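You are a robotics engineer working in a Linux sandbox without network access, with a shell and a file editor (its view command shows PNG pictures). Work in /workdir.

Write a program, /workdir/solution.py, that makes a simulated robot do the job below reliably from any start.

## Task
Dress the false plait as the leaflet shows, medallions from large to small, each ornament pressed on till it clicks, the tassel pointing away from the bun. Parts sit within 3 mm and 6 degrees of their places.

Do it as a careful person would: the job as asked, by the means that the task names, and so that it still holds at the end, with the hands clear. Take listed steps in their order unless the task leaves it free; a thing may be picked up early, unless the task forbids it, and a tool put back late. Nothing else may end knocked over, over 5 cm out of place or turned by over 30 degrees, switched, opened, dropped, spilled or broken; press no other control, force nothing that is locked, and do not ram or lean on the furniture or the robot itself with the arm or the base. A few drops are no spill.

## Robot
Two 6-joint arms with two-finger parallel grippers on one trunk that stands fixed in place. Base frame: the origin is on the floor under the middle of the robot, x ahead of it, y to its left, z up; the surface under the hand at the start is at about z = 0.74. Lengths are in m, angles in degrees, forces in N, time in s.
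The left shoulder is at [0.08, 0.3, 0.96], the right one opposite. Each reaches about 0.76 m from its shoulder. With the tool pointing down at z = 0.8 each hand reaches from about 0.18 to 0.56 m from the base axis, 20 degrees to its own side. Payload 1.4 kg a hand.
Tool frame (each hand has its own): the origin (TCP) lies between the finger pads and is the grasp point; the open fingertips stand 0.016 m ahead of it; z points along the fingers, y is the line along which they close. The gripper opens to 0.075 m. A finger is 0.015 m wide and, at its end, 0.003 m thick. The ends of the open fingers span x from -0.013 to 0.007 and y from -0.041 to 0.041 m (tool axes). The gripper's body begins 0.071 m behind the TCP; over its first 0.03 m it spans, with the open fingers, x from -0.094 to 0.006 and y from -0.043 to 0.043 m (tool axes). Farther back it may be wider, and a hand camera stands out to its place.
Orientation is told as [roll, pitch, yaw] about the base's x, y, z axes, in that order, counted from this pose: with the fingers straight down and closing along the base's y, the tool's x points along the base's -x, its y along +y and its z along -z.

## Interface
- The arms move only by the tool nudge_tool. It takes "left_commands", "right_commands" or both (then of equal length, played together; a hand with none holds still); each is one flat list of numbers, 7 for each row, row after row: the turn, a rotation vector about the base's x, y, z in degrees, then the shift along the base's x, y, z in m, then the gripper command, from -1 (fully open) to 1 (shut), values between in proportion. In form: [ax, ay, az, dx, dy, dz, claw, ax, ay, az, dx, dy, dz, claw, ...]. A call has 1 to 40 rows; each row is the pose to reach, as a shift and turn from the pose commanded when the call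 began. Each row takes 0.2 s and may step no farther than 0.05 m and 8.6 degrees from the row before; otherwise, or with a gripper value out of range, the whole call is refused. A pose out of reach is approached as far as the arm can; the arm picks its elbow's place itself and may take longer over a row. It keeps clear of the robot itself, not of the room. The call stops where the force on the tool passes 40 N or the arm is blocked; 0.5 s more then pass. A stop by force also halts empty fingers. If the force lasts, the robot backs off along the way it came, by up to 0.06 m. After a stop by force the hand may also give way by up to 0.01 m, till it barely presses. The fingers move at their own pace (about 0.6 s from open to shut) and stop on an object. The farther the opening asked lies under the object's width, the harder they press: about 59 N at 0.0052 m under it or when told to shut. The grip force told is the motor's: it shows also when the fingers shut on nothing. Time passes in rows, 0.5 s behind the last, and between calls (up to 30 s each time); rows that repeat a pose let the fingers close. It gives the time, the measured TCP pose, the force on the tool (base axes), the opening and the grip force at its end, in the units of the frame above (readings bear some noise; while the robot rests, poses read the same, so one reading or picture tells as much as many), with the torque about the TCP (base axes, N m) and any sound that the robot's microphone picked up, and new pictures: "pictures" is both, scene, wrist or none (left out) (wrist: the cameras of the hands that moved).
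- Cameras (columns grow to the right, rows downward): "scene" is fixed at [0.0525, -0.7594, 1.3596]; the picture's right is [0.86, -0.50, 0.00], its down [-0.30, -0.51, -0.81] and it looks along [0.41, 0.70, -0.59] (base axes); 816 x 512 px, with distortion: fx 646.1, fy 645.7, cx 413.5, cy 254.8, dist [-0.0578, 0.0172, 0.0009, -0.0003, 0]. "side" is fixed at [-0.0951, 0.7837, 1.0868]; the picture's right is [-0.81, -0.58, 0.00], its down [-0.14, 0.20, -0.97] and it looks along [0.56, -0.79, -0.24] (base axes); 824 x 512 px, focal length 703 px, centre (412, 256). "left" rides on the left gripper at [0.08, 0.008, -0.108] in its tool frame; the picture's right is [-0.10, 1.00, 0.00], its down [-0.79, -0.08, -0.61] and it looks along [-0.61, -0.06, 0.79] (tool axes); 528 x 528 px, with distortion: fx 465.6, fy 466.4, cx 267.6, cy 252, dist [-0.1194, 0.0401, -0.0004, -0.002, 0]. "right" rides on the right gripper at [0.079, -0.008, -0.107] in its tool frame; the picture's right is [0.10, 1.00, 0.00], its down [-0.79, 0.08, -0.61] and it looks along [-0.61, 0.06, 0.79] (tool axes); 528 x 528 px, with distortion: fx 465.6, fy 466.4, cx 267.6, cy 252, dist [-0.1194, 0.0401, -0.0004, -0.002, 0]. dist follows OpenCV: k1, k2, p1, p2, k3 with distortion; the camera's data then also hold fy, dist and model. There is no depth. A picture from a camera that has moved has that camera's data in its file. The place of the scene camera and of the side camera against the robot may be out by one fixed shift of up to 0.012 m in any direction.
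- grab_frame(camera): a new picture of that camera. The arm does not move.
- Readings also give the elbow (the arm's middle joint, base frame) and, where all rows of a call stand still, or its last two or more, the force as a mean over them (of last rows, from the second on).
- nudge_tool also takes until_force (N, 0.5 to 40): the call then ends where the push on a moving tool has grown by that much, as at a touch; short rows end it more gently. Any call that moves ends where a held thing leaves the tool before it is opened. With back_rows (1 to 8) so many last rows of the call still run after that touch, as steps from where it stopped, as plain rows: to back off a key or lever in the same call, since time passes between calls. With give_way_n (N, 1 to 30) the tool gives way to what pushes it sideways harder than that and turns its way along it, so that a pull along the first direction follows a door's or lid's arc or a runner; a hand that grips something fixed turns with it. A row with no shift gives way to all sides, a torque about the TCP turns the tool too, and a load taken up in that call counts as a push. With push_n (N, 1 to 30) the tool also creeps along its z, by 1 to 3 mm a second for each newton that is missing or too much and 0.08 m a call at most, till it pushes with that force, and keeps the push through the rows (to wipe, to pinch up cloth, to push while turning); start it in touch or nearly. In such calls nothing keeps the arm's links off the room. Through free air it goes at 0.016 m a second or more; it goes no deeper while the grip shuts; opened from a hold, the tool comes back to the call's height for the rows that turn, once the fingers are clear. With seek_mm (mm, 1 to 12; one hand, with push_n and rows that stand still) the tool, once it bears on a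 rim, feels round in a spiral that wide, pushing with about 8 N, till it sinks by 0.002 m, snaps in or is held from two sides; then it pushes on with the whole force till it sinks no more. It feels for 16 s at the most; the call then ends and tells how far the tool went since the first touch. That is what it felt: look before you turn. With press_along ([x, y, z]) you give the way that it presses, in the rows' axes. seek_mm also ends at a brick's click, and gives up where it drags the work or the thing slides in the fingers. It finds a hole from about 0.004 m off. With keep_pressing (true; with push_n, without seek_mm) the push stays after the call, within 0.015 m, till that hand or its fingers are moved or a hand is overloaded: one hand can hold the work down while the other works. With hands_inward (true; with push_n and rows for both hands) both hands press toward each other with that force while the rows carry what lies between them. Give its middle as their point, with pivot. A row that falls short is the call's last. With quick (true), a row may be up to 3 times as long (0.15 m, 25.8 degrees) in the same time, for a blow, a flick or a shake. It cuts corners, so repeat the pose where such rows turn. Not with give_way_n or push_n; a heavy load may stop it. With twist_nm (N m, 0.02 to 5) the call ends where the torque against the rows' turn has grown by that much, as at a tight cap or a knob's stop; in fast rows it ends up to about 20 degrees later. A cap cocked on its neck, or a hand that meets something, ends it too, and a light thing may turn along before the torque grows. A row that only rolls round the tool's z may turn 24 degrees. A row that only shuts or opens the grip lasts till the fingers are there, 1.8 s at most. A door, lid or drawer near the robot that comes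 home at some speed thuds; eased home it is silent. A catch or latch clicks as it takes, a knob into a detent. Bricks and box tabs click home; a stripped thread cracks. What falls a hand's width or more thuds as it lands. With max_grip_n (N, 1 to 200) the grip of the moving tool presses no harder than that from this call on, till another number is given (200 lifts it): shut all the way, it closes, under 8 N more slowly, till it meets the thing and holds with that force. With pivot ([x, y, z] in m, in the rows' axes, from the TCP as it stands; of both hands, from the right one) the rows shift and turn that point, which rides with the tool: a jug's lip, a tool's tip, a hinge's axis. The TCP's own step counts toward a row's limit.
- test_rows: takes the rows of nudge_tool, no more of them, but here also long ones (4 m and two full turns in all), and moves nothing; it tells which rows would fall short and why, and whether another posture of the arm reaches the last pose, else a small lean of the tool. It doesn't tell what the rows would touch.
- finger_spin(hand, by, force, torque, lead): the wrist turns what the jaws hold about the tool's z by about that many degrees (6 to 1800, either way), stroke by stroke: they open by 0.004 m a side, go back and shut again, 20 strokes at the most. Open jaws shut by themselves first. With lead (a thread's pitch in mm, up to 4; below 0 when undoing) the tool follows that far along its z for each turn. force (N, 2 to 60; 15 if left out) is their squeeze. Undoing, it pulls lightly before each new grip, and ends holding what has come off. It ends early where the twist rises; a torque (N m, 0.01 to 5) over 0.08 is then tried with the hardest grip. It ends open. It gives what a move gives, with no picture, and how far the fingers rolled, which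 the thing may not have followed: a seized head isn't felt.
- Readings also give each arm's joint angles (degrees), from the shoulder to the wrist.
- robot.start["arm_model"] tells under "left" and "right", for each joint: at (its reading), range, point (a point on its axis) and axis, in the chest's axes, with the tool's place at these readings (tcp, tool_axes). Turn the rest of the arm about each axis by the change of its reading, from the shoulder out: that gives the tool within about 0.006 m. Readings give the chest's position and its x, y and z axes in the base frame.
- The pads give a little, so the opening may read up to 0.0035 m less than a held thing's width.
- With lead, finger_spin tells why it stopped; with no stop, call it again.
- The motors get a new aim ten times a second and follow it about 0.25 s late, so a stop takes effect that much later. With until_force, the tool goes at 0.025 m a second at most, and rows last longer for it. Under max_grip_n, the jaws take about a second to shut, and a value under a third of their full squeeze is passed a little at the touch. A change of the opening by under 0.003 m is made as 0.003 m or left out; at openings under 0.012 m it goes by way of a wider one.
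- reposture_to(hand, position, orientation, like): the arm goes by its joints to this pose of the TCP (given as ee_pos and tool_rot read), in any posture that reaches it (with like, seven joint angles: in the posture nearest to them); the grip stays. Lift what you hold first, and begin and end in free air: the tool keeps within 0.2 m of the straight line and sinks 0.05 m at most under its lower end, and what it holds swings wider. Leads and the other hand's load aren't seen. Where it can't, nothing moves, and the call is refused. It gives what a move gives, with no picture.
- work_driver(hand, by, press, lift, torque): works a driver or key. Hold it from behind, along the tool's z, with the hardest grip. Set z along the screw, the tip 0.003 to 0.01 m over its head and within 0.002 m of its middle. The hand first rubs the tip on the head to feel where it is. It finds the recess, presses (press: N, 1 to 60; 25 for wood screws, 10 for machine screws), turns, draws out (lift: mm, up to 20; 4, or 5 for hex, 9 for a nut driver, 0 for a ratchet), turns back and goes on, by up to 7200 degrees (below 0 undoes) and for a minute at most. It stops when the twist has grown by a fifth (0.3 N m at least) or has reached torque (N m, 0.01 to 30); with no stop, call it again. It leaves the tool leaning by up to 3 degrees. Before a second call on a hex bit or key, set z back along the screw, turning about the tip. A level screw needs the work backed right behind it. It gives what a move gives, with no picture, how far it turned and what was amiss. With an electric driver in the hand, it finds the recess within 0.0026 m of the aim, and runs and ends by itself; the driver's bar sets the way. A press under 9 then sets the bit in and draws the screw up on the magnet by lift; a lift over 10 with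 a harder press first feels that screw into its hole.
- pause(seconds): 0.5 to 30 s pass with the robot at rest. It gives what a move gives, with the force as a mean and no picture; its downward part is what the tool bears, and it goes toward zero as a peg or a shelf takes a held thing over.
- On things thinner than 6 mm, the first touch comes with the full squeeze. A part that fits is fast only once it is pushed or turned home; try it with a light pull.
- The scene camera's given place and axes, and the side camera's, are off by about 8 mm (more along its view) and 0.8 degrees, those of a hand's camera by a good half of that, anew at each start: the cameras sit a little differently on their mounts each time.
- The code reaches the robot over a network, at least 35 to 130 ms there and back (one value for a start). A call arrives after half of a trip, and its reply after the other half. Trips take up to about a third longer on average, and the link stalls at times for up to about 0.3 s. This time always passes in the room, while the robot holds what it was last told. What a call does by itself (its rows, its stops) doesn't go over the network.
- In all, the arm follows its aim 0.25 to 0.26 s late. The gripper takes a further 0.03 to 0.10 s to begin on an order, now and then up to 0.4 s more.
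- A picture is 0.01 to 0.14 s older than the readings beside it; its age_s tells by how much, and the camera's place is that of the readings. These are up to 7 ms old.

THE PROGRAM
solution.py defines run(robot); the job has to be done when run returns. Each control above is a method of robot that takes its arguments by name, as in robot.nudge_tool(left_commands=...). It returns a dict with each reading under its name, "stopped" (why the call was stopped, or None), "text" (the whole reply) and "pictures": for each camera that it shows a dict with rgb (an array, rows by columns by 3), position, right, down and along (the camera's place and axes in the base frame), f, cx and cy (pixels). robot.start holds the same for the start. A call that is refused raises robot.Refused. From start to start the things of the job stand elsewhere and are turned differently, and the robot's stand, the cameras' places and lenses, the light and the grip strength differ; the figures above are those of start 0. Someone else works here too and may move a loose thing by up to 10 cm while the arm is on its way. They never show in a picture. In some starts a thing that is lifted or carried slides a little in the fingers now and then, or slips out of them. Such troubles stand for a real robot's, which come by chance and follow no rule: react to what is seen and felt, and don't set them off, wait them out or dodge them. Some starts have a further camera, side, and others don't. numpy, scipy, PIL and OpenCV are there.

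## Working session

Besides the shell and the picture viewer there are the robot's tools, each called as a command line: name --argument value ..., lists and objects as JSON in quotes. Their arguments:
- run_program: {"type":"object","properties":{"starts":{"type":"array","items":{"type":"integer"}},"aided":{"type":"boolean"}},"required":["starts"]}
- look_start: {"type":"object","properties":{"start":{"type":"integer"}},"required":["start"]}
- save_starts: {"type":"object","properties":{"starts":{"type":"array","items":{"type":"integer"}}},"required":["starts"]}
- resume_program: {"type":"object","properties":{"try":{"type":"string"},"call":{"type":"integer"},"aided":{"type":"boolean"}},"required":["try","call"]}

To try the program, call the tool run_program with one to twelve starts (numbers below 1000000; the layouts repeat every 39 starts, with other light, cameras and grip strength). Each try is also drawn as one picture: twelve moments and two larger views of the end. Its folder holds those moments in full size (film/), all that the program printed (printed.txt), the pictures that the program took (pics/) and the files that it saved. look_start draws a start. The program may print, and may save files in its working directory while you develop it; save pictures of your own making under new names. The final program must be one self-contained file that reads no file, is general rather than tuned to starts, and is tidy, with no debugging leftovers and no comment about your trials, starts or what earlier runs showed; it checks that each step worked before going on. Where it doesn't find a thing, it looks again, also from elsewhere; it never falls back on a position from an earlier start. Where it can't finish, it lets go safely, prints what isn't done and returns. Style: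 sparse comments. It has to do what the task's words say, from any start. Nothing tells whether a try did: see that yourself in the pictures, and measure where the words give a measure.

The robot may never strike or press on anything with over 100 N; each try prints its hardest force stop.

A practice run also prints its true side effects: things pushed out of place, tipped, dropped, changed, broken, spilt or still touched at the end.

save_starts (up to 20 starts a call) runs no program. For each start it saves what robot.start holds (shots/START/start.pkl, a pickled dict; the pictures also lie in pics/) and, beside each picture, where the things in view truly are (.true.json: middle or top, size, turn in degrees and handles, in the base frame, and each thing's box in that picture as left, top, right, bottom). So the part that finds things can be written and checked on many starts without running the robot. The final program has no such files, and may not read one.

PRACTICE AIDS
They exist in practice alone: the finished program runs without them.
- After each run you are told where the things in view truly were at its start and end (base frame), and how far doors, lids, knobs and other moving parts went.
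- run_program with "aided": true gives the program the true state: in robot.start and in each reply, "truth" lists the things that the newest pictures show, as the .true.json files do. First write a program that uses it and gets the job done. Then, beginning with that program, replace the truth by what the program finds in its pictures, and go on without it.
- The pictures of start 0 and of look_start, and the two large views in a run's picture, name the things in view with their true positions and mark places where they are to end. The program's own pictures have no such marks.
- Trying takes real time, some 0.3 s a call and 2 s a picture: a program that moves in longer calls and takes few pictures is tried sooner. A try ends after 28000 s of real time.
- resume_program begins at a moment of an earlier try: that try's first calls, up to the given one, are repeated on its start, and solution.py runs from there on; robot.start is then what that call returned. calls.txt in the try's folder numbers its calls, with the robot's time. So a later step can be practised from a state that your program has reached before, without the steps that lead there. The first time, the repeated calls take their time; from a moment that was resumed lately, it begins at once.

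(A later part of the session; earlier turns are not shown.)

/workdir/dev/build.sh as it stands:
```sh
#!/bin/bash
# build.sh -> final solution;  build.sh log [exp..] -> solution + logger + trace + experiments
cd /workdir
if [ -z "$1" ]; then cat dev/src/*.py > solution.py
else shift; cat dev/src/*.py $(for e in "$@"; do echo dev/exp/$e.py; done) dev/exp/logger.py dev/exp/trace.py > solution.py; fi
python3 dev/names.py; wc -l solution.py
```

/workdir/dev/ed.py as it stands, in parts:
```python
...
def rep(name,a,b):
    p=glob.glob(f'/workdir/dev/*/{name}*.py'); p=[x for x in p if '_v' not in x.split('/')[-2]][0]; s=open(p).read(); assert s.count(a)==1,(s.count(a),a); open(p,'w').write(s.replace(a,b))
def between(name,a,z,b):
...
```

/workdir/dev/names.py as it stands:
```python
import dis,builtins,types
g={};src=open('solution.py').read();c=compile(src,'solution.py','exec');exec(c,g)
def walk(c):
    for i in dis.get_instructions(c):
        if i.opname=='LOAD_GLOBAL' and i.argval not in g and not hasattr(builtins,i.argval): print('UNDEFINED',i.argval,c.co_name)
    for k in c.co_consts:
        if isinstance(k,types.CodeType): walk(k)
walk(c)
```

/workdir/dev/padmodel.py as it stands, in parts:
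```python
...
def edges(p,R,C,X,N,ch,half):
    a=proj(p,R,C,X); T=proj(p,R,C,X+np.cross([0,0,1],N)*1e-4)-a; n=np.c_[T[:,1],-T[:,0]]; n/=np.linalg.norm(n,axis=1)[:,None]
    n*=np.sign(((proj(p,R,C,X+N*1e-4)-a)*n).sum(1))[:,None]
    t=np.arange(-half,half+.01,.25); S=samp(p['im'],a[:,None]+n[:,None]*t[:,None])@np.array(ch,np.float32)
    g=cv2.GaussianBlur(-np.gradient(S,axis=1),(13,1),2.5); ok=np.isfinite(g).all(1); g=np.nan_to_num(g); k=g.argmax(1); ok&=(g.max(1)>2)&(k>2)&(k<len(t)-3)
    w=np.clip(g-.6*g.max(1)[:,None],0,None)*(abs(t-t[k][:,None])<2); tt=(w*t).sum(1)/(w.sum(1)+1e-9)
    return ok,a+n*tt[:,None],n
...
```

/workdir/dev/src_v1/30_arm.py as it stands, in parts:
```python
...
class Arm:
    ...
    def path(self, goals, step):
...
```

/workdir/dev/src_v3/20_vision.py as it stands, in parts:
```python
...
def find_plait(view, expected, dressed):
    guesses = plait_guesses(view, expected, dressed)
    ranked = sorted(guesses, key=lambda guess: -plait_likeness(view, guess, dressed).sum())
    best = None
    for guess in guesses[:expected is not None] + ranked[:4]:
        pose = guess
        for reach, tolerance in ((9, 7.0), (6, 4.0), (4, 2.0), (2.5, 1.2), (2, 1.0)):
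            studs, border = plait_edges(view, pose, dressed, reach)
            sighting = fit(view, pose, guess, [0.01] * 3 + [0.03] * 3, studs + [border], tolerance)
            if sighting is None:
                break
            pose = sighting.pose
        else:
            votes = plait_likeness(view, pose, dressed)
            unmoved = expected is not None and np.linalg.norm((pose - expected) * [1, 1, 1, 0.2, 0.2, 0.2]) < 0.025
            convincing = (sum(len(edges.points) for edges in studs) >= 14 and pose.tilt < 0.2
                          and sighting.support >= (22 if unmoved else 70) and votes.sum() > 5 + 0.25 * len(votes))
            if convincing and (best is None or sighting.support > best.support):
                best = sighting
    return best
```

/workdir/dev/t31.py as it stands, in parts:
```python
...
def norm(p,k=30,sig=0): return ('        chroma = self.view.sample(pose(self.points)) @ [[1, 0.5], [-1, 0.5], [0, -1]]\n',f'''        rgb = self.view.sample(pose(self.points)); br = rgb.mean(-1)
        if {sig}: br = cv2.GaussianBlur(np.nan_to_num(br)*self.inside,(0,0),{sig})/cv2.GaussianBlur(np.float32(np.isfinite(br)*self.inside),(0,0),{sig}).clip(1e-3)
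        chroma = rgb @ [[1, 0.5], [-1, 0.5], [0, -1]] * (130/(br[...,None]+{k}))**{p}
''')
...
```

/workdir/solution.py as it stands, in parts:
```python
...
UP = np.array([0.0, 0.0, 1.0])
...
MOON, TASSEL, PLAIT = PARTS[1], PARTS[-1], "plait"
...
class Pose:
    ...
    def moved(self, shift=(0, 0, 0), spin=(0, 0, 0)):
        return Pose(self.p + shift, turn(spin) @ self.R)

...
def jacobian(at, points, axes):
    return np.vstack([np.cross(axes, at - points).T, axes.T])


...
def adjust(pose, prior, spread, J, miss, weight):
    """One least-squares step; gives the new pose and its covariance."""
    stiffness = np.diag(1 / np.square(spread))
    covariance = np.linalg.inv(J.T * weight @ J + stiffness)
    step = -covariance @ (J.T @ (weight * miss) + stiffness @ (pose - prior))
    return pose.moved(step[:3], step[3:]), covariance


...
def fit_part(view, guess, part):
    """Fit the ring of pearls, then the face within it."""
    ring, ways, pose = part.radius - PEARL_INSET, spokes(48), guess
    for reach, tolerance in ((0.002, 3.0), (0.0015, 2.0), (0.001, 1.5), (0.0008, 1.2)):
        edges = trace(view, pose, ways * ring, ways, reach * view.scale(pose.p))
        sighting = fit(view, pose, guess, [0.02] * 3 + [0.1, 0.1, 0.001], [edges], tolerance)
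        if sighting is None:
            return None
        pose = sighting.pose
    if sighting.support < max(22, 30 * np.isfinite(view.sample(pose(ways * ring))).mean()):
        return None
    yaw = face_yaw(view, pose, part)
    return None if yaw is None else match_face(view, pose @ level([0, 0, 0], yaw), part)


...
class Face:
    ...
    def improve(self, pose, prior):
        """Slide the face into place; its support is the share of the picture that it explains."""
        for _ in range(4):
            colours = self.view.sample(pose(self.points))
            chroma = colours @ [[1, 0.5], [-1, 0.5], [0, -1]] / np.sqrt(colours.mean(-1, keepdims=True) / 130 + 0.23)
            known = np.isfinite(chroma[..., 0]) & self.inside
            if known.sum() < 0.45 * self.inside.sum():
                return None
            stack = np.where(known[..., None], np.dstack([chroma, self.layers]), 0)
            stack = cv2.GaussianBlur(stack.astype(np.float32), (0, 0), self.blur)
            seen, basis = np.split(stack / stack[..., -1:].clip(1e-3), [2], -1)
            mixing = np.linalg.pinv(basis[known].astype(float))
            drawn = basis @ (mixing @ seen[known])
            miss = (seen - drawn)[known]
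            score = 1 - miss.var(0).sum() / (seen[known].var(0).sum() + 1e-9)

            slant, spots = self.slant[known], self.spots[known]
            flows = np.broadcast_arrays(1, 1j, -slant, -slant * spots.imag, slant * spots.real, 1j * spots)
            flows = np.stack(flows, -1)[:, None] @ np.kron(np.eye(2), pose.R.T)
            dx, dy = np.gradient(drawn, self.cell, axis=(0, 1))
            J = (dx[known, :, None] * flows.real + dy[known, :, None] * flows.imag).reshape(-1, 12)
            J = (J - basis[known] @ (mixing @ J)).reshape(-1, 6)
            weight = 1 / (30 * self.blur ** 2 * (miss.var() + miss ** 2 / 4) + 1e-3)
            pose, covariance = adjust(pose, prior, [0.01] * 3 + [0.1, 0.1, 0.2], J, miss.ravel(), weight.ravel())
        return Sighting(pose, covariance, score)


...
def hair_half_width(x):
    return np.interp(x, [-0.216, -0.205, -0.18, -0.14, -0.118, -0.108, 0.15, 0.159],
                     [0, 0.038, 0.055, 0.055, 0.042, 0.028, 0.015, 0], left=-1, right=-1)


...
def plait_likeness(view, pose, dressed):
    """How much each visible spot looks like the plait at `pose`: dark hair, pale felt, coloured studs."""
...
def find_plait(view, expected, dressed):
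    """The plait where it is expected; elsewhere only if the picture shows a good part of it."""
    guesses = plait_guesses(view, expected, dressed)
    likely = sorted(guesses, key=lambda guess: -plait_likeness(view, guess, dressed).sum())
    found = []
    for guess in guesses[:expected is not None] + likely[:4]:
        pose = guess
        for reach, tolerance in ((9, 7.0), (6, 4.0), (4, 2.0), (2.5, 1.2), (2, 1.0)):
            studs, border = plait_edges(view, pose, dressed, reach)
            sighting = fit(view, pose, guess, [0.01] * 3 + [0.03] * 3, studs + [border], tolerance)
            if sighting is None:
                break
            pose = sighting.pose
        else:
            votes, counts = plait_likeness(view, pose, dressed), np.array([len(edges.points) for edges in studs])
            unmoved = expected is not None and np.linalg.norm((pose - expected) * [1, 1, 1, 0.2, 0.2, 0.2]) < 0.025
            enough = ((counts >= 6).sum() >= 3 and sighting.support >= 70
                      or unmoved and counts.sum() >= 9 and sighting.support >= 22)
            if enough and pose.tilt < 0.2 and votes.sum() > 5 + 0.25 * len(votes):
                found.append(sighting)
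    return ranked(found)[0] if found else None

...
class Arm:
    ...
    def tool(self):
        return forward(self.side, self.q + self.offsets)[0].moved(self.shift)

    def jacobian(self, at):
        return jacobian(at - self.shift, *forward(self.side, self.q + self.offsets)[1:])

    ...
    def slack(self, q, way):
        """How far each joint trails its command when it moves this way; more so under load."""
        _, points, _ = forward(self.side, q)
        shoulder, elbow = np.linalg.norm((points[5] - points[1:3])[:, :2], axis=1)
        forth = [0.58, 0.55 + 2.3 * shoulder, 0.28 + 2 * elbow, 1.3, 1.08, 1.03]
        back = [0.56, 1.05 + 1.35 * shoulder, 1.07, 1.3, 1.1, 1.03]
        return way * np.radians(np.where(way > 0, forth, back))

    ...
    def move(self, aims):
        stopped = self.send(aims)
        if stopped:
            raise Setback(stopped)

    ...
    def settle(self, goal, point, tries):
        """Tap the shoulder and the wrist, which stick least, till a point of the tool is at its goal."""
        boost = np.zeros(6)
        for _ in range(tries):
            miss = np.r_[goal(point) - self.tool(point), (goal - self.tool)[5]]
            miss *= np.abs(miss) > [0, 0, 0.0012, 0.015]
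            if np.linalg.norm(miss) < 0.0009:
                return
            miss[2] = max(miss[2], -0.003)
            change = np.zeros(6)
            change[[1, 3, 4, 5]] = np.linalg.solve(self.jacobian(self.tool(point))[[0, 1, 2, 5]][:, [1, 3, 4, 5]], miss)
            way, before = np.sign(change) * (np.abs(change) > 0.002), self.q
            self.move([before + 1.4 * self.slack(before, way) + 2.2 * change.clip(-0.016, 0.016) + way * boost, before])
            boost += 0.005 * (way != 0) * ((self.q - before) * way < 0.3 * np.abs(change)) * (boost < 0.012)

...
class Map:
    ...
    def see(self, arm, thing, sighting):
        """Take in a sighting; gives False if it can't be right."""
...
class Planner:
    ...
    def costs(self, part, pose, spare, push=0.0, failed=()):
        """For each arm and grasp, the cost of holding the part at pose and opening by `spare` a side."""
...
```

```bash
cd /workdir; cat -n dev/src/50*; cat -n dev/src/60*
```

```text
     1	
     2	# ------------------------------------------------------------------ planning
     3	
     4	Move = namedtuple("Move", "arm grasp rest")
     5	GRASP_YAWS = np.radians(np.arange(0, 360, 15))
     6	GRASP_LEANS = np.radians([-24, -10, 4, 12, 20, 27, 33, 38, 42, 46])
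     7	TIP_ROOM, LEAFLET_MARGIN = 0.002, 0.025
     8	TRAVEL_Z = 0.825
     9	HAND_POINTS = np.array([(x, side * y, z) for side in (-1, 0, 1) for x, y, z in (
    10	    (0.0, 0.04, 0.015), (-0.065, 0.05, -0.064), (-0.094, 0.045, -0.071), (-0.094, 0.05, -0.11),
    11	    (0.006, 0.06, -0.065), (0.055, 0.033, -0.12), (0.105, 0.033, -0.09), (0.11, 0.033, -0.125))])
    12	
    13	
    14	def grasp_pose(yaw, lean):
    15	    """The tool in a part's frame, its fingertips just above the part's foot."""
    16	    axes = hand_axes(yaw, lean)
    17	    lowest = (FINGER_HULLS[0] @ axes[2]).min()
    18	    return Pose([*-(axes @ PINCH)[:2], TIP_ROOM - FACE_HEIGHT - lowest], axes)
    19	
    20	
    21	GRASPS = [grasp_pose(yaw, lean) for yaw in GRASP_YAWS for lean in GRASP_LEANS]
    22	
    23	
    24	class Planner:
    25	    """Rates hand poses for reach and room, and picks arms, grasps, resting places and routes."""
    26	
    27	    def __init__(self, arms, places):
    28	        self.arms, self.map = arms, places
    29	        self.leaflet = (0.375, 0.0, np.inf)
    30	
    31	    def note_surroundings(self):
    32	        """The leaflet leans back from just behind the plait's board, and behind any part that fell there."""
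    33	        x, y, _ = self.map[PLAIT].p
    34	        fallen = [self.map[part].p[0] + part.radius + 0.005 for part in PARTS
    35	                  if part in self.map and abs(self.map[part].p[1] - y) < 0.25]
    36	        self.leaflet = (max([x + 0.075] + fallen), y, 0.25)
    37	
    38	    def leaflet_room(self, points):
    39	        foot, middle, half_width = self.leaflet
    40	        x, y, z = np.transpose(points)
    41	        return np.max([0.88 * (foot - x) + 0.47 * (z - TABLE_Z), np.abs(y - middle) - half_width, z - 1.02], 0)
    42	
    43	    def strain(self, arm, goal, push=0.0):
    44	        """How awkward a pose is for the arm; infinite where it can't be had."""
    45	        q = inverse(arm.side, goal.moved(-arm.shift))
    46	        tool, points, axes = forward(arm.side, q)
    47	        told = q - arm.offsets
    48	        bend = min(elbow_bend(q), elbow_bend(told))
    49	        play = np.min([told - JOINT_LIMITS[0], JOINT_LIMITS[1] - told])
    50	        if bend < LEAST_BEND or play < 0.08:
    51	            return np.inf
    52	        flex = -push * jacobian(tool.p, points, axes)[2] / JOINT_STIFFNESS
    53	        x, y, z = forward(arm.side, told + flex)[0](arm.given_mount.p)
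    54	        trunk = min(max(x - 0.19, z - 0.86), np.hypot(x - 0.06, abs(y) - 0.3) - 0.1, np.hypot(x, y) - 0.15)
    55	        hand, wrist = goal(HAND_POINTS), points[3:] + arm.shift
    56	        leaflet = min(self.leaflet_room(hand).min(), self.leaflet_room(wrist).min() - 0.045)
    57	        table = hand[HAND_POINTS[:, 2] < 0, 2].min() - TABLE_Z
    58	        if min(trunk, table, leaflet + LEAFLET_MARGIN) < 0:
    59	            return np.inf
    60	        room, aside = min(trunk, leaflet), np.abs(hand[:, 1] - self.leaflet[1]).max()
    61	        excess = np.maximum([(0.03 - room) / 0.02, (0.008 - room) / 0.003, (0.02 - table) / 0.005,
    62	                             (0.9 - bend) / 0.35, (0.45 - bend) / 0.06, (0.2 - play) / 0.05,
    63	                             (aside - 0.5) / 0.02, (flex[1:4].sum() - 0.39) / 0.035], 0)
    64	        return excess @ excess + (q[4] / 0.6) ** 2 + (q[5] / 1.7) ** 4
    65	
    66	    def obstacles(self, part):
    67	        """Upright cylinders for the hair and the other parts, as x, y, top and radius."""
    68	        x = np.arange(-0.115, 0.15, 0.008)
    69	        hair = np.vstack([np.c_[x, 0 * x, 0 * x - 0.003, hair_half_width(x + 0.007)], [-0.162, 0, -0.003, 0.056]])
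    70	        things = [(self.map[PLAIT], hair)]
    71	        things += [(self.map[other], bulk(other)) for other in PARTS if other in self.map and other is not part]
    72	        return np.vstack([np.c_[pose(discs[:, :3]), discs[:, 3]] for pose, discs in things])
    73	
    74	    def costs(self, part, pose, spare, push=0.0, failed=()):
    75	        """For each arm and grasp, the cost of holding the part at pose and opening by `spare` a side."""
    76	        discs = np.vstack([self.obstacles(part), np.c_[pose(bulk(part)[1:, :3]), bulk(part)[1:, 3]]])
    77	        fingers = np.vstack([hull for gap in (0, spare) for hull in finger_hulls(2 * (part.radius + gap))[:2]])
    78	        floor = pose(spokes(16) * part.radius - FACE_HEIGHT * UP)[:, 2].min()
    79	        board_top = FELT_Z if floor < FELT_Z - 0.008 else -np.inf
    80	        costs = np.full((len(self.arms), len(GRASPS)), np.inf)
    81	        for index, grasp in enumerate(GRASPS):
    82	            goal = pose @ grasp
    83	            points = goal(np.vstack([fingers, HAND_POINTS[HAND_POINTS[:, 2] < 0]]))
    84	            z = points[:, 2:]
    85	            apart = np.linalg.norm(points[:, None, :2] - discs[:, :2], axis=-1) - discs[:, 3]
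    86	            off_board = (np.abs(self.map[PLAIT].inverse()(points)[:, :2]) - BOARD_HALF).max(1, keepdims=True)
    87	            room = min(np.maximum(apart, 3 * (z - discs[:, 2])).min(),
    88	                       np.maximum(off_board, 3 * (z - board_top)).min(), 4 * (z.min() - floor))
    89	            _, lean, roll = hand_angles(goal.R)
    90	            cost = (max(0.008 - room, 0) / 0.004) ** 3 + ((lean - 0.3) / 0.25) ** 2 + (roll / 0.4) ** 2
    91	            cost += sum(4 * (goal.R[:, 1] @ other.R[:, 1]) ** 10 for other in failed)
    92	            costs[:, index] = [cost + self.strain(arm, goal, push) for arm in self.arms]
    93	        return costs
    94	
    95	    def cheapest(self, part, options):
    96	        costs, rest = min(options, key=lambda option: option[0].min())
    97	        if np.isinf(costs.min()):
    98	            raise Setback(f"no hand can bring the {part.name} into place")
    99	        arm, grasp = np.unravel_index(costs.argmin(), costs.shape)
   100	        return Move(self.arms[arm], GRASPS[grasp], rest)
   101	
   102	    def rests(self, part):
   103	        """Places on the felt, on the robot's side of the braid, where a round part can lie."""
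   104	        plait = self.map[PLAIT]
   105	        near = -np.sign(plait.R[0, 1])
   106	        spots = [(x, near * (hair_half_width(x) + part.radius + 0.007)) for x in np.arange(-0.06, 0.15, 0.03)]
   107	        spots = [(x, near * max(abs(y), 0.044)) for x, y in spots if abs(y) < 0.053] + [(0.19, 0)]
   108	        return [plait @ Pose([x, y, FELT_Z - PAD_Z + FACE_HEIGHT]) for x, y in spots if part is not TASSEL]
   109	
   110	    def plan(self, part, failed):
   111	        """The next carry of a part: to its stud, or first to a rest from which it can get there."""
   112	        self.note_surroundings()
   113	        pick = self.costs(part, self.map[part], 0.009, failed=failed)
   114	        mount = self.costs(part, self.map[PLAIT] @ seat(part), 0.003, push=PRESS_FORCE)
   115	        options = [(pick + mount, None)]
   116	        for rest in self.rests(part) if options[0][0].min() > 4 else []:
   117	            there = self.costs(part, rest, 0.009)
   118	            for steps in range(0, len(GRASP_YAWS), 2):
   119	                turned = np.roll(there, -steps * len(GRASP_LEANS), 1)
   120	                options.append((pick + turned + (turned + mount).min() + 4,
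   121	                                rest @ level([0, 0, 0], GRASP_YAWS[steps])))
   122	        return self.cheapest(part, options)
   123	
   124	    def plan_turn(self, part, angle, failed):
   125	        before, after = (self.costs(part, self.map[part].moved(spin=by * UP), 0.004, failed=failed) for by in (0, angle))
   126	        return self.cheapest(part, [(before + after, None)])
   127	
   128	    def vantage(self, spot, distance, arms):
   129	        """The arm and tool pose that best show a spot from this distance, or None."""
   130	        options = []
   131	        for arm, yaw, lean in product(arms, np.arange(-1.2, 1.21, 0.2), np.arange(-0.3, 0.61, 0.15)):
   132	            axes = hand_axes(yaw, lean)
   133	            goal = Pose(spot - axes @ arm.mount([0, -0.17 * distance, distance]), axes)
   134	            options.append((self.strain(arm, goal) + (lean / 0.3) ** 2 + yaw ** 2, arm, goal))
   135	        cost, arm, goal = min(options, key=lambda option: option[0])
   136	        return (arm, goal) if cost < 25 else None
   137	
   138	    def route(self, here, goal):
   139	        """Poses that lead to goal above the work and round the leaflet."""
   140	        first, last = (pose.moved(UP * max(TRAVEL_Z - pose.p[2], 0)) for pose in (here, goal))
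   141	        if np.linalg.norm((goal - here) * [1, 1, 0, 0.05, 0.05, 0.05]) < 0.02:
   142	            return [goal]
   143	        wanted = min(0.03, *(self.leaflet_room(pose(HAND_POINTS)).min() - 0.002 for pose in (first, last)))
   144	        for limit in np.arange(max(first.p[0], last.p[0]), 0.2, -0.02):
   145	            way = [first, *(pose.moved([min(limit - pose.p[0], 0), 0, 0]) for pose in (first, last)), last]
   146	            swept = [np.linspace(a(HAND_POINTS), b(HAND_POINTS), 20) for a, b in zip(way, way[1:])]
   147	            if self.leaflet_room(np.reshape(swept, (-1, 3))).min() > wanted:
   148	                return way + [goal]
   149	        return [first, last, goal]
   150	
     1	
     2	# ------------------------------------------------------------------- the job
     3	
     4	FOOT = -FACE_HEIGHT * UP
     5	MOST_SHIFT, MOST_TWIST = 0.003, np.radians(3)
     6	
     7	
     8	class Job:
     9	    def __init__(self, robot):
    10	        self.map = Map()
    11	        self.arms = [Arm(robot, side, self.map.errors[side]) for side in SHOULDER_Y]
    12	        self.planner = Planner(self.arms, self.map)
    13	        self.dressed, self.lost = [], set(PARTS)
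    14	        self.busy = set(self.arms)
    15	
    16	    def travel(self, arm, goal, step=0.025):
    17	        for other in self.busy - {arm}:
    18	            self.park(other)
    19	        self.busy.add(arm)
    20	        arm.go(*self.planner.route(arm.tool, goal), step=step)
    21	
    22	    def park(self, arm):
    23	        home = Pose([0.3, 1.25 * SHOULDER_Y[arm.side], 0.95], hand_axes(0, 0.1))
    24	        arm.go(*self.planner.route(arm.tool, home))
    25	        self.busy.discard(arm)
    26	
    27	    # Looking
    28	
    29	    def note(self, arm, view, sightings):
    30	        """Put the sightings on the map, and correct the view's camera with it."""
    31	        to_camera, noted = view.camera.inverse(), False
    32	        for thing, sighting in sightings.items():
    33	            if sighting and self.map.see(arm, thing, sighting._replace(pose=view.camera @ to_camera @ sighting.pose)):
    34	                view.camera, noted = arm.tool @ arm.mount, True
    35	                self.lost.discard(thing)
    36	        return noted
    37	
    38	    def see_plait(self, arm, view):
    39	        expected = self.map[PLAIT] if PLAIT in self.map else None
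    40	        return self.note(arm, view, {PLAIT: find_plait(view, expected, self.dressed)})
    41	
    42	    def see_part(self, arm, view, part):
    43	        self.lost.add(part)
    44	        sighting = (find_parts(view, self.map[part], 0.05, [part]).get(part)
    45	                    or match_face(view, self.map[part], part, doubt=0.008, least=0.78))
    46	        return self.note(arm, view, {part: sighting})
    47	
    48	    def views(self, spots, distance, arms=None):
    49	        for spot in spots:
    50	            vantage = self.planner.vantage(np.array(spot), distance, arms or self.arms)
    51	            if vantage:
    52	                arm, goal = vantage
    53	                with suppress(Setback):
    54	                    self.travel(arm, goal)
    55	                yield arm, arm.look(), spot
    56	
    57	    def search_plait(self, distance=0.38, arms=None):
    58	        spots = [(x, y, PAD_Z) for y in (0.05, -0.1, 0.2, -0.25) for x in (0.4, 0.5)]
    59	        if PLAIT in self.map:
    60	            spots = [self.map[PLAIT]([x, 0, 0]) for x in (0, -0.1, 0.1)] + spots
    61	        if not any(self.see_plait(arm, view) for arm, view, _ in self.views(spots, distance, arms)):
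    62	            raise Setback("the plait was not found")
    63	
    64	    def survey(self):
    65	        """Let both hands see the plait, so that they agree on where things are."""
    66	        for arm in self.arms:
    67	            arm.calibrate()
    68	        self.search_plait()
    69	        self.planner.note_surroundings()
    70	        for arm in self.arms:
    71	            for _, view, _ in self.views([self.map[PLAIT].p + [0, 0.3 * SHOULDER_Y[arm.side], 0]], 0.26, [arm]):
    72	                self.see_plait(arm, view)
    73	
    74	    def search(self, part):
    75	        x, y, _ = self.map[PLAIT].p
    76	        z = TRAY_Z + FACE_HEIGHT
    77	        spots = [(x + ahead, y + side * 0.36, z) for ahead in (0.06, 0.16, -0.03) for side in (-1, 1)]
    78	        spots += [(x + ahead, y + aside, z) for aside in (-0.48, -0.2, 0, 0.2, 0.48) for ahead in (-0.06, 0.08)]
    79	        if part in self.map:
    80	            last = np.array([*self.map[part].p[:2], z])
    81	            spots = [last + [0, aside, 0] for aside in (0, -0.08, 0.08)] + spots
    82	        for arm in self.arms:
    83	            arm.opening = FULL_GAP
    84	        for distance in (0.3, 0.24):
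    85	            for arm, view, spot in self.views(spots, distance):
    86	                for other in self.dressed:
    87	                    view.hide(self.map[other](spokes(24) * other.radius))
    88	                wanted = [other for other in PARTS if other in self.lost]
    89	                self.note(arm, view, find_parts(view, level(spot), 0.16, wanted))
    90	                if part not in self.lost or self.look_closer(view, spot, part):
    91	                    return
    92	        raise Setback(f"the {part.name} was not found")
    93	
    94	    def look_closer(self, view, spot, part):
    95	        """Go nearer to what only looks like the part."""
    96	        likely = find_parts(view, level(spot), 0.2, [part], surely=False)
    97	        return any(self.note(arm, near, find_parts(near, level(there), 0.05, [part]))
    98	                   for arm, near, there in self.views([each.pose.p for each in likely.values()], 0.21))
    99	
   100	    # Handling
   101	
   102	    def pick(self, arm, part, grasp, spare=0.008):
   103	        arm.opening = 2 * (part.radius + spare)
   104	        planned = self.map[part]
   105	        self.travel(arm, (planned @ grasp @ Pose([0, 0, -0.035])).moved(0.035 * UP))
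   106	        for height in (0.03, 0.014):
   107	            if not self.see_part(arm, arm.look(), part):
   108	                raise Setback(f"the {part.name} is not where it was")
   109	            if np.linalg.norm((self.map[part] - planned) * [1, 1, 0.5, 0.1, 0.1, 0.06]) > 0.025:
   110	                raise Setback(f"the {part.name} has moved")
   111	            goal = self.map[part] @ grasp
   112	            arm.go(goal.moved(height * UP), step=0.012)
   113	        arm.settle(goal.moved(UP * (arm.tool - goal)[2]), PINCH, 2)
   114	        arm.go(goal.moved(0.002 * UP), step=0.005)
   115	        arm.settle(goal, PINCH, 6)
   116	        if np.linalg.norm(arm.tool(PINCH) - goal(PINCH)) > 0.005:
   117	            raise Setback(f"the fingers can't get down beside the {part.name}")
   118	        arm.take(part, self.map[part])
   119	
   120	    def bring(self, arm, place, push=0):
   121	        """Hold the part just over a place in the plait's frame; gives the tool's pose down there."""
   122	        def goal():
   123	            pose = self.map[PLAIT] @ place @ arm.hold.inverse()
   124	            if np.isinf(self.planner.strain(arm, pose, push)):
   125	                raise Setback(f"the {arm.load.name} can't be set down with this hold")
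   126	            return pose
   127	
   128	        back = unit(goal().R[:, 0] * [1, 1, 0])
   129	        self.travel(arm, goal().moved(0.05 * UP + 0.025 * back))
   130	        for _ in range(5):
   131	            if not self.see_plait(arm, arm.look()):
   132	                self.search_plait(0.24, [arm])
   133	            hover = goal().moved(0.03 * UP + 0.005 * back)
   134	            if np.linalg.norm((hover - arm.tool) * [1, 1, 1, 0.15, 0.15, 0.15]) < 0.012:
   135	                arm.go(goal().moved(0.01 * UP), step=0.006)
   136	                self.see_plait(arm, arm.look())
   137	                arm.settle(goal().moved(0.0065 * UP), arm.hold(FOOT), 8)
   138	                return goal()
   139	            self.travel(arm, hover, step=0.012)
   140	        raise Setback("the plait could not be made out from close by")
   141	
   142	    def lay(self, arm, goal):
   143	        arm.go(goal.moved(-0.002 * UP), step=0.004)
   144	        self.release(arm)
   145	
   146	    def release(self, arm):
   147	        self.map.put(arm.load, arm.tool @ arm.hold)
   148	        arm.let_go()
   149	
   150	    def put_back(self, arm):
   151	        """Free the hand: what it still holds goes back where it was picked up."""
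   152	        if arm.load and arm.grips():
   153	            goal = self.map[arm.load] @ arm.hold.inverse()
   154	            if np.isinf(self.planner.strain(arm, goal)):
   155	                goal = arm.taken_at.moved(0.006 * UP)
   156	            with suppress(Setback):
   157	                self.travel(arm, goal.moved(0.012 * UP))
   158	                self.lay(arm, goal)
   159	        if arm.load:
   160	            self.lost.add(arm.load)
   161	            self.release(arm)
   162	
   163	    def mount(self, arm, part):
   164	        for _ in range(2):
   165	            goal = self.bring(arm, seat(part), PRESS_FORCE)
   166	            arm.settle(goal.moved(0.001 * UP), arm.hold(FOOT), 5)
   167	            self.map.loosen(PLAIT, [0.002, 0.002, 0, 0.01])
   168	            if arm.press(goal):
   169	                self.dressed.append(part)
   170	                self.release(arm)
   171	                return
   172	        raise Setback(f"the {part.name} did not click")
   173	
   174	    def misfits(self, arm, parts):
   175	        """The parts not seen in place, each with the shifts and twists that the views gave."""
   176	        misfits = {part: [] for part in parts}
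   177	        spots = (self.map[PLAIT](seat(part).p + [x, 0, 0])
   178	                 for part in parts for x in (0.03, -0.03) if part in misfits)
   179	        for arm, view, _ in chain([(arm, arm.look(), None)], self.views(spots, 0.22)):
   180	            for part in list(misfits) if self.see_plait(arm, view) else []:
   181	                self.map.put(part, self.map[part])
   182	                if self.see_part(arm, view, part):
   183	                    pose, place = self.map[part], self.map[PLAIT] @ seat(part)
   184	                    shift = np.linalg.norm(view.on_plane(view.project(pose.p), place.p[2]) - place.p)
   185	                    twist = wrap(pose.yaw - place.yaw, 2 * np.pi / part.folds)
   186	                    misfits[part].append((shift, twist))
   187	                    if shift < MOST_SHIFT and abs(twist) < MOST_TWIST:
   188	                        del misfits[part]
   189	        return misfits
   190	
   191	    def straighten(self, arm, parts):
   192	        """Turn mounted parts on their studs till they sit straight; gives those that don't."""
   193	        failed = []
   194	        for _ in range(4):
   195	            parts = self.misfits(arm, parts)
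   196	            medians = {part: np.median(seen, 0) for part, seen in parts.items() if seen}
   197	            twists = {part: twist for part, (shift, twist) in medians.items()
   198	                      if shift < MOST_SHIFT and abs(twist) > MOST_TWIST}
   199	            if not twists:
   200	                break
   201	            for part, twist in twists.items():
   202	                with suppress(Setback):
   203	                    arm, grasp, _ = self.planner.plan_turn(part, -twist, failed)
   204	                    failed.append(self.map[part] @ grasp)
   205	                    self.pick(arm, part, grasp, spare=0.004)
   206	                    failed.pop()
   207	                    arm.go(self.map[part].moved(spin=-twist * UP) @ arm.hold.inverse())
   208	                if arm.load:
   209	                    self.release(arm)
   210	        return list(parts)
   211	
   212	    def dress(self, part):
   213	        failed = []
   214	        for _ in range(10):
   215	            if part in self.lost:
   216	                self.search(part)
   217	            arm, grasp, rest = self.planner.plan(part, failed)
   218	            try:
   219	                self.pick(arm, part, grasp)
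   220	                if rest:
   221	                    self.lay(arm, self.bring(arm, self.map[PLAIT].inverse() @ rest))
   222	                else:
   223	                    self.mount(arm, part)
   224	            except Setback:
   225	                failed.append(self.map[part] @ grasp)
   226	                self.put_back(arm)
   227	            if part in self.dressed:
   228	                self.straighten(arm, [part])
   229	                return arm
   230	        raise Setback(f"the {part.name} would not go on")
   231	
   232	    def clear_hands(self):
   233	        for arm in list(self.busy):
   234	            with suppress(Setback):
   235	                if arm.load:
   236	                    arm.let_go()
   237	            with suppress(Setback):
   238	                self.park(arm)
   239	
   240	
   241	def run(robot):
   242	    job = Job(robot)
   243	    try:
   244	        job.survey()
   245	        for part in PARTS:
   246	            arm = job.dress(part)
   247	        for part in job.straighten(arm, PARTS):
   248	            print(f"The {part.name} clicked, but was not seen to sit straight on its stud.")
   249	    except Setback as setback:
   250	        missing = [part.name for part in PARTS if part not in job.dressed]
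   251	        print(f"Not finished: {setback}. Not pressed on: {', '.join(missing) or 'none'}.")
   252	    job.clear_hands()
```

```bash
cd /workdir/dev; cat ed.py; cp -r src src_v6; cat > /tmp/e.py <<'EOF'
import sys; sys.path.insert(0,'/workdir/dev')
from ed import *
rep('20','''            chroma = colours @ [[1, 0.5], [-1, 0.5], [0, -1]] / np.sqrt(colours.mean(-1, keepdims=True) / 130 + 0.23)
''','''            light = np.sqrt(colours.mean(-1, keepdims=True) / 130 + 0.23)
            chroma = colours @ [[1, 0.5], [-1, 0.5], [0, -1]] / light
''')
rep('20','''            weight = 1 / (30 * self.blur ** 2 * (miss.var() + miss ** 2 / 4) + 1e-3)
            pose, covariance = adjust(pose, prior, [0.01] * 3 + [0.1, 0.1, 0.2], J, miss.ravel(), weight.ravel())
''','''            miss = miss.ravel()
            weight = 1 / (30 * self.blur ** 2 * (miss.var() + miss ** 2 / 4) + 1e-3)
            pose, covariance = adjust(pose, prior, [0.01] * 3 + [0.1, 0.1, 0.2], J, miss, weight)
''')
rep('20','''            votes, counts = plait_likeness(view, pose, dressed), np.array([len(edges.points) for edges in studs])
            unmoved = expected is not None and np.linalg.norm((pose - expected) * [1, 1, 1, 0.2, 0.2, 0.2]) < 0.025
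''','''            votes = plait_likeness(view, pose, dressed)
            counts = np.array([len(edges.points) for edges in studs])
            unmoved = (expected is not None
                       and np.linalg.norm((pose - expected) * [1, 1, 1, 0.2, 0.2, 0.2]) < 0.025)
''')
rep('30','''        boost = np.zeros(6)
        for _ in range(tries):''','''        tapped, boost = [1, 3, 4, 5], np.zeros(6)
        for _ in range(tries):''')
rep('30','''            change[[1, 3, 4, 5]] = np.linalg.solve(self.jacobian(self.tool(point))[[0, 1, 2, 5]][:, [1, 3, 4, 5]], miss)
''','''            change[tapped] = np.linalg.solve(self.jacobian(self.tool(point))[[0, 1, 2, 5]][:, tapped], miss)
''')
rep('30','''            self.move([before + 1.4 * self.slack(before, way) + 2.2 * change.clip(-0.016, 0.016) + way * boost, before])
''','''            tap = 1.4 * self.slack(before, way) + 2.2 * change.clip(-0.016, 0.016) + way * boost
            self.move([before + tap, before])
''')
rep('50','''        hair = np.vstack([np.c_[x, 0 * x, 0 * x - 0.003, hair_half_width(x + 0.007)], [-0.162, 0, -0.003, 0.056]])
        things = [(self.map[PLAIT], hair)]
''','''        braid, bun = np.c_[x, 0 * x, 0 * x - 0.003, hair_half_width(x + 0.007)], [-0.162, 0, -0.003, 0.056]
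        things = [(self.map[PLAIT], np.vstack([braid, bun]))]
''')
rep('50','''        before, after = (self.costs(part, self.map[part].moved(spin=by * UP), 0.004, failed=failed) for by in (0, angle))
''','''        before, after = (self.costs(part, self.map[part].moved(spin=by * UP), 0.004, failed=failed)
                         for by in (0, angle))
''')
rep('60','''            if sighting and self.map.see(arm, thing, sighting._replace(pose=view.camera @ to_camera @ sighting.pose)):
                view.camera, noted = arm.tool @ arm.mount, True
''','''            if sighting is None:
                continue
            if self.map.see(arm, thing, sighting._replace(pose=view.camera @ to_camera @ sighting.pose)):
                view.camera, noted = arm.tool @ arm.mount, True
''')
EOF
python3 /tmp/e.py; cd ..; dev/build.sh; awk 'length>112{print FILENAME": "FNR": "length}' dev/src/*.py; grep -n -B3 -A2 '^# ----' solution.py; python3 -m pyflakes solution.py 2>&1 | head; python3 -m pycodestyle --max-line-length=112 solution.py 2>&1 | head
```

```text
import glob
def rep(name,a,b):
    p=glob.glob(f'/workdir/dev/*/{name}*.py'); p=[x for x in p if '_v' not in x.split('/')[-2]][0]; s=open(p).read(); assert s.count(a)==1,(s.count(a),a); open(p,'w').write(s.replace(a,b))
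def between(name,a,z,b):
    p=glob.glob(f'/workdir/dev/*/{name}*.py'); p=[x for x in p if '_v' not in x.split('/')[-2]][0]; s=open(p).read(); i=s.index(a); j=s.index(z,i+1) if z else len(s); open(p,'w').write(s[:i]+b+s[j:])
1342 solution.py
113-    return Pose([*part.stud, FACE_HEIGHT])
114-
115-
116:# ---------------------------------------------------------------- kinematics
117-
118-JOINT_POINTS = np.array([[0.06, 0, 0.9191], [0.08, 0, 0.96], [0.08, 0, 1.224],
--
185-    return [(hull + [0, gap / 2, 0]) * [1, sign, 1] for hull in FINGER_HULLS for sign in (-1, 1)]
186-
187-
188:# -------------------------------------------------------------------- vision
189-
190-Edges = namedtuple("Edges", "points pixels normals")
--
652-                found.append(sighting)
653-    return ranked(found)[0] if found else None
654-
655:# ---------------------------------------------------------------------- arms
656-
657-JOINT_SIGNS = {"left": [-1, 1, 1, 1, 1, 1], "right": [1, 1, 1, 1, -1, -1]}
--
851-        self.send([self.aim] * 3)
852-        self.go(self.tool.moved(0.015 * UP), self.tool.moved(0.05 * UP), step=0.008)
853-
854:# ----------------------------------------------------------------------- map
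855-
856-ERROR_DRIFT = np.array([2, 0.7, 0.7, 1, 1, 1, 0.5, 0.5, 0.5]) / 1000
--
936-        self.covariance = (self.covariance + self.covariance.T) / 2
937-        return True
938-
939:# ------------------------------------------------------------------ planning
940-
941-Move = namedtuple("Move", "arm grasp rest")
--
1087-        return [first, last, goal]
1088-
1089-
1090:# ------------------------------------------------------------------- the job
1091-
1092-FOOT = -FACE_HEIGHT * UP
python3.13: No module named pyflakes
python3.13: No module named pycodestyle
```

View /workdir/start0/pics/000_side.png

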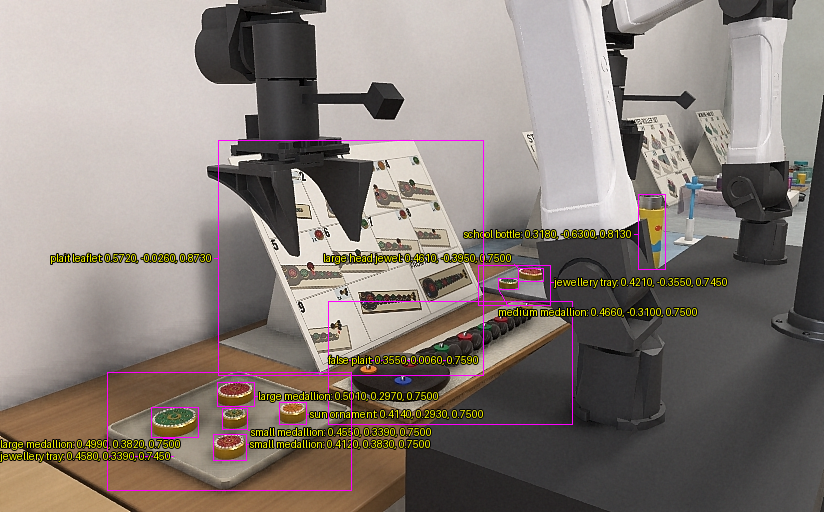

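```bash
cd /workdir; ls runs | head -20; ls runs/001*/pics runs/002*/pics runs/003*/pics 2>/dev/null | head -60; grep -n "JOINT_SIGNS" solution.py
```

```text
002_start1
004_start0
005_start0
005_start2
006_start2
007_start13
007_start2
007_start34
008_start0
009_start0
010_start0
010_start14
010_start5
010_start7
011_start0
012_start0
013_start0
013_start3
014_start0
015_start0
runs/002_start1/pics:
000_left.json
000_left.png
000_right.json
000_right.png
000_scene.json
000_scene.png
000_side.json
000_side.png
657:JOINT_SIGNS = {"left": [-1, 1, 1, 1, 1, 1], "right": [1, 1, 1, 1, -1, -1]}
```

```bash
cd /workdir; grep -l JOINT_SIGNS dev/*.py dev/exp/*.py; cat dev/names.py; cat dev/mp.py; ls runs/005_start0 runs/005_start0/pics runs/004_start0/pics | head -50; ls runs/026_start238 runs/026_start238/pics | head -30
```

```text
import dis,builtins,types
g={};src=open('solution.py').read();c=compile(src,'solution.py','exec');exec(c,g)
def walk(c):
    for i in dis.get_instructions(c):
        if i.opname=='LOAD_GLOBAL' and i.argval not in g and not hasattr(builtins,i.argval): print('UNDEFINED',i.argval,c.co_name)
    for k in c.co_consts:
        if isinstance(k,types.CodeType): walk(k)
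walk(c)
# mp.py scale run:n run:n ... -> dev/a.png
import sys,pickle,cv2,numpy as np
sc=float(sys.argv[1]); ims=[]; cache={}
for a in sys.argv[2:]:
    run,ns=a.split(':')
    if run not in cache: cache[run]=[list(e[2]['pictures'].values())[0]['rgb'] for e in pickle.load(open(f'/workdir/runs/{run}/log.pkl','rb')) if e[0]=='grab_frame']
    for n in ns.split(','):
        im=cv2.resize(cache[run][int(n)][...,::-1],None,fx=sc,fy=sc,interpolation=cv2.INTER_AREA).copy()
        cv2.putText(im,run[9:]+'#'+n,(4,im.shape[0]-6),0,.55,(0,255,255),2); ims.append(im)
w=min(len(ims),max(1,int(1500/ims[0].shape[1])))
while len(ims)%w: ims.append(0*ims[0])
cv2.imwrite('/workdir/dev/a.png',np.vstack([np.hstack(ims[i:i+w]) for i in range(0,len(ims),w)]))
runs/004_start0/pics:
000_left.json
000_left.png
000_right.json
000_right.png
000_scene.json
000_scene.png
000_side.json
000_side.png
001_left.json
001_left.png
002_left.json
002_left.png
003_left.json
003_left.png
005_left.json
005_left.png
006_left.json
006_left.png
007_left.json
007_left.png
009_left.json
009_left.png
010_left.json
010_left.png
011_left.json
011_left.png
012_left.json
012_left.png
014_right.json
014_right.png
015_right.json
015_right.png
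016_right.json
016_right.png
018_right.json
018_right.png
019_right.json
019_right.png
019_scene.json
019_scene.png
020_right.json
020_right.png
022_side.json
022_side.png

runs/005_start0:
calls.txt
film
film.png
runs/026_start238:
calls.txt
film
film.png
log.pkl
out.txt
pics
printed.txt
solution.py

runs/026_start238/pics:
000_left.json
000_left.png
000_right.json
000_right.png
000_scene.json
000_scene.png
000_side.json
000_side.png
001_left.json
001_left.png
002_right.json
002_right.png
004_left.json
004_left.png
007_right.json
007_right.png
011_left.json
011_left.png
013_left.json
```

```bash
cd /workdir; python3 - <<'EOF'
import cv2,glob,numpy as np
fs=sorted(glob.glob('runs/004_start0/pics/0*_[lr]*.png'))[2:20]
ims=[cv2.putText(cv2.resize(cv2.imread(f),(250,250)),f[-13:-4],(3,240),0,.5,(0,255,255),1) for f in fs]
while len(ims)%6: ims.append(0*ims[0])
cv2.imwrite('dev/a.png',np.vstack([np.hstack(ims[i:i+6]) for i in range(0,len(ims),6)]))
EOF
```

```text
(no output)
```

View /workdir/dev/a.png

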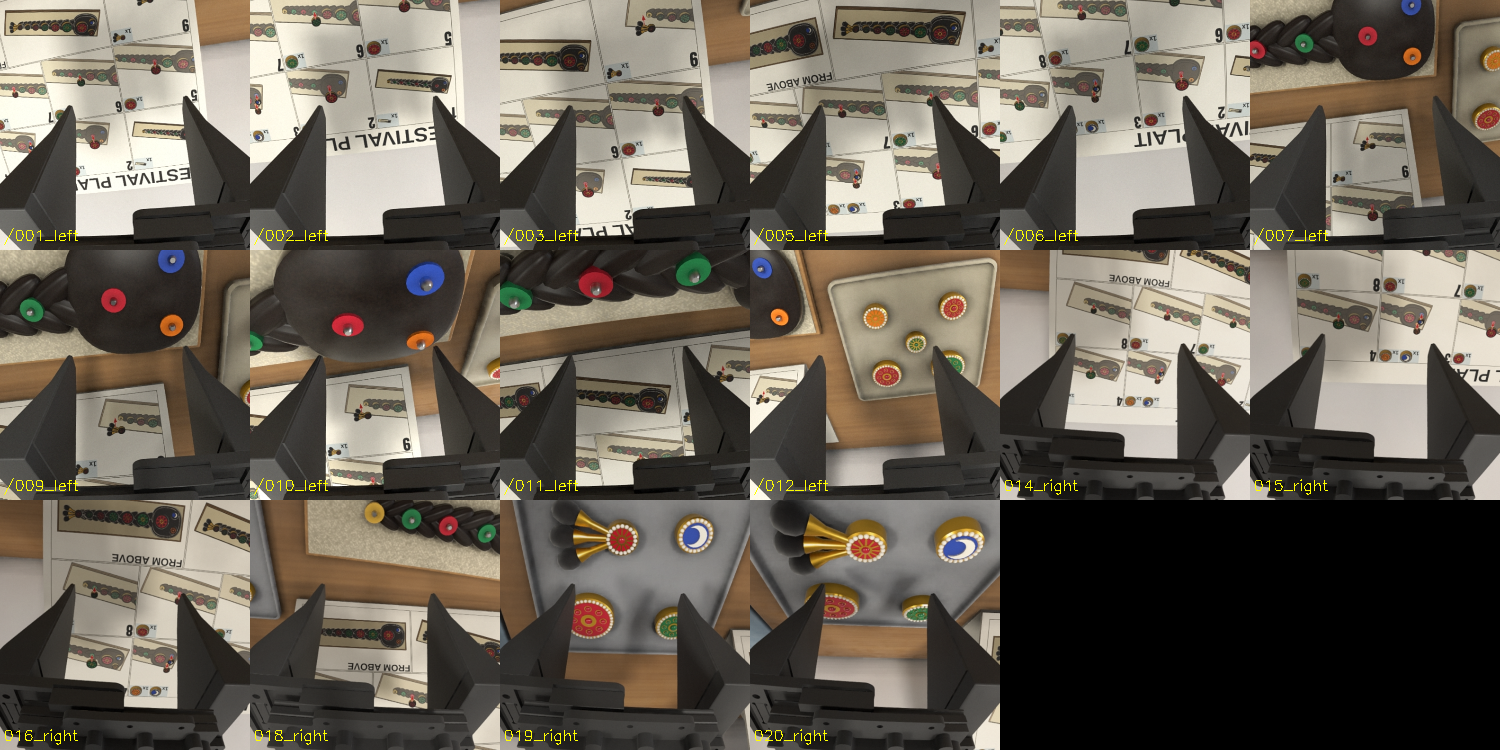

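```bash
cd /workdir; python3 - <<'EOF'
import cv2,glob,numpy as np
ims=[cv2.resize(cv2.imread(f'runs/004_start0/pics/{n}.png')[::-1,::-1],None,fx=1.45,fy=1.45,interpolation=cv2.INTER_CUBIC) for n in ('001_left','014_right','006_left','015_right')]
cv2.imwrite('dev/a.png',np.vstack([np.hstack(ims[:2]),np.hstack(ims[2:])]))
EOF
```

```text
(no output)
```

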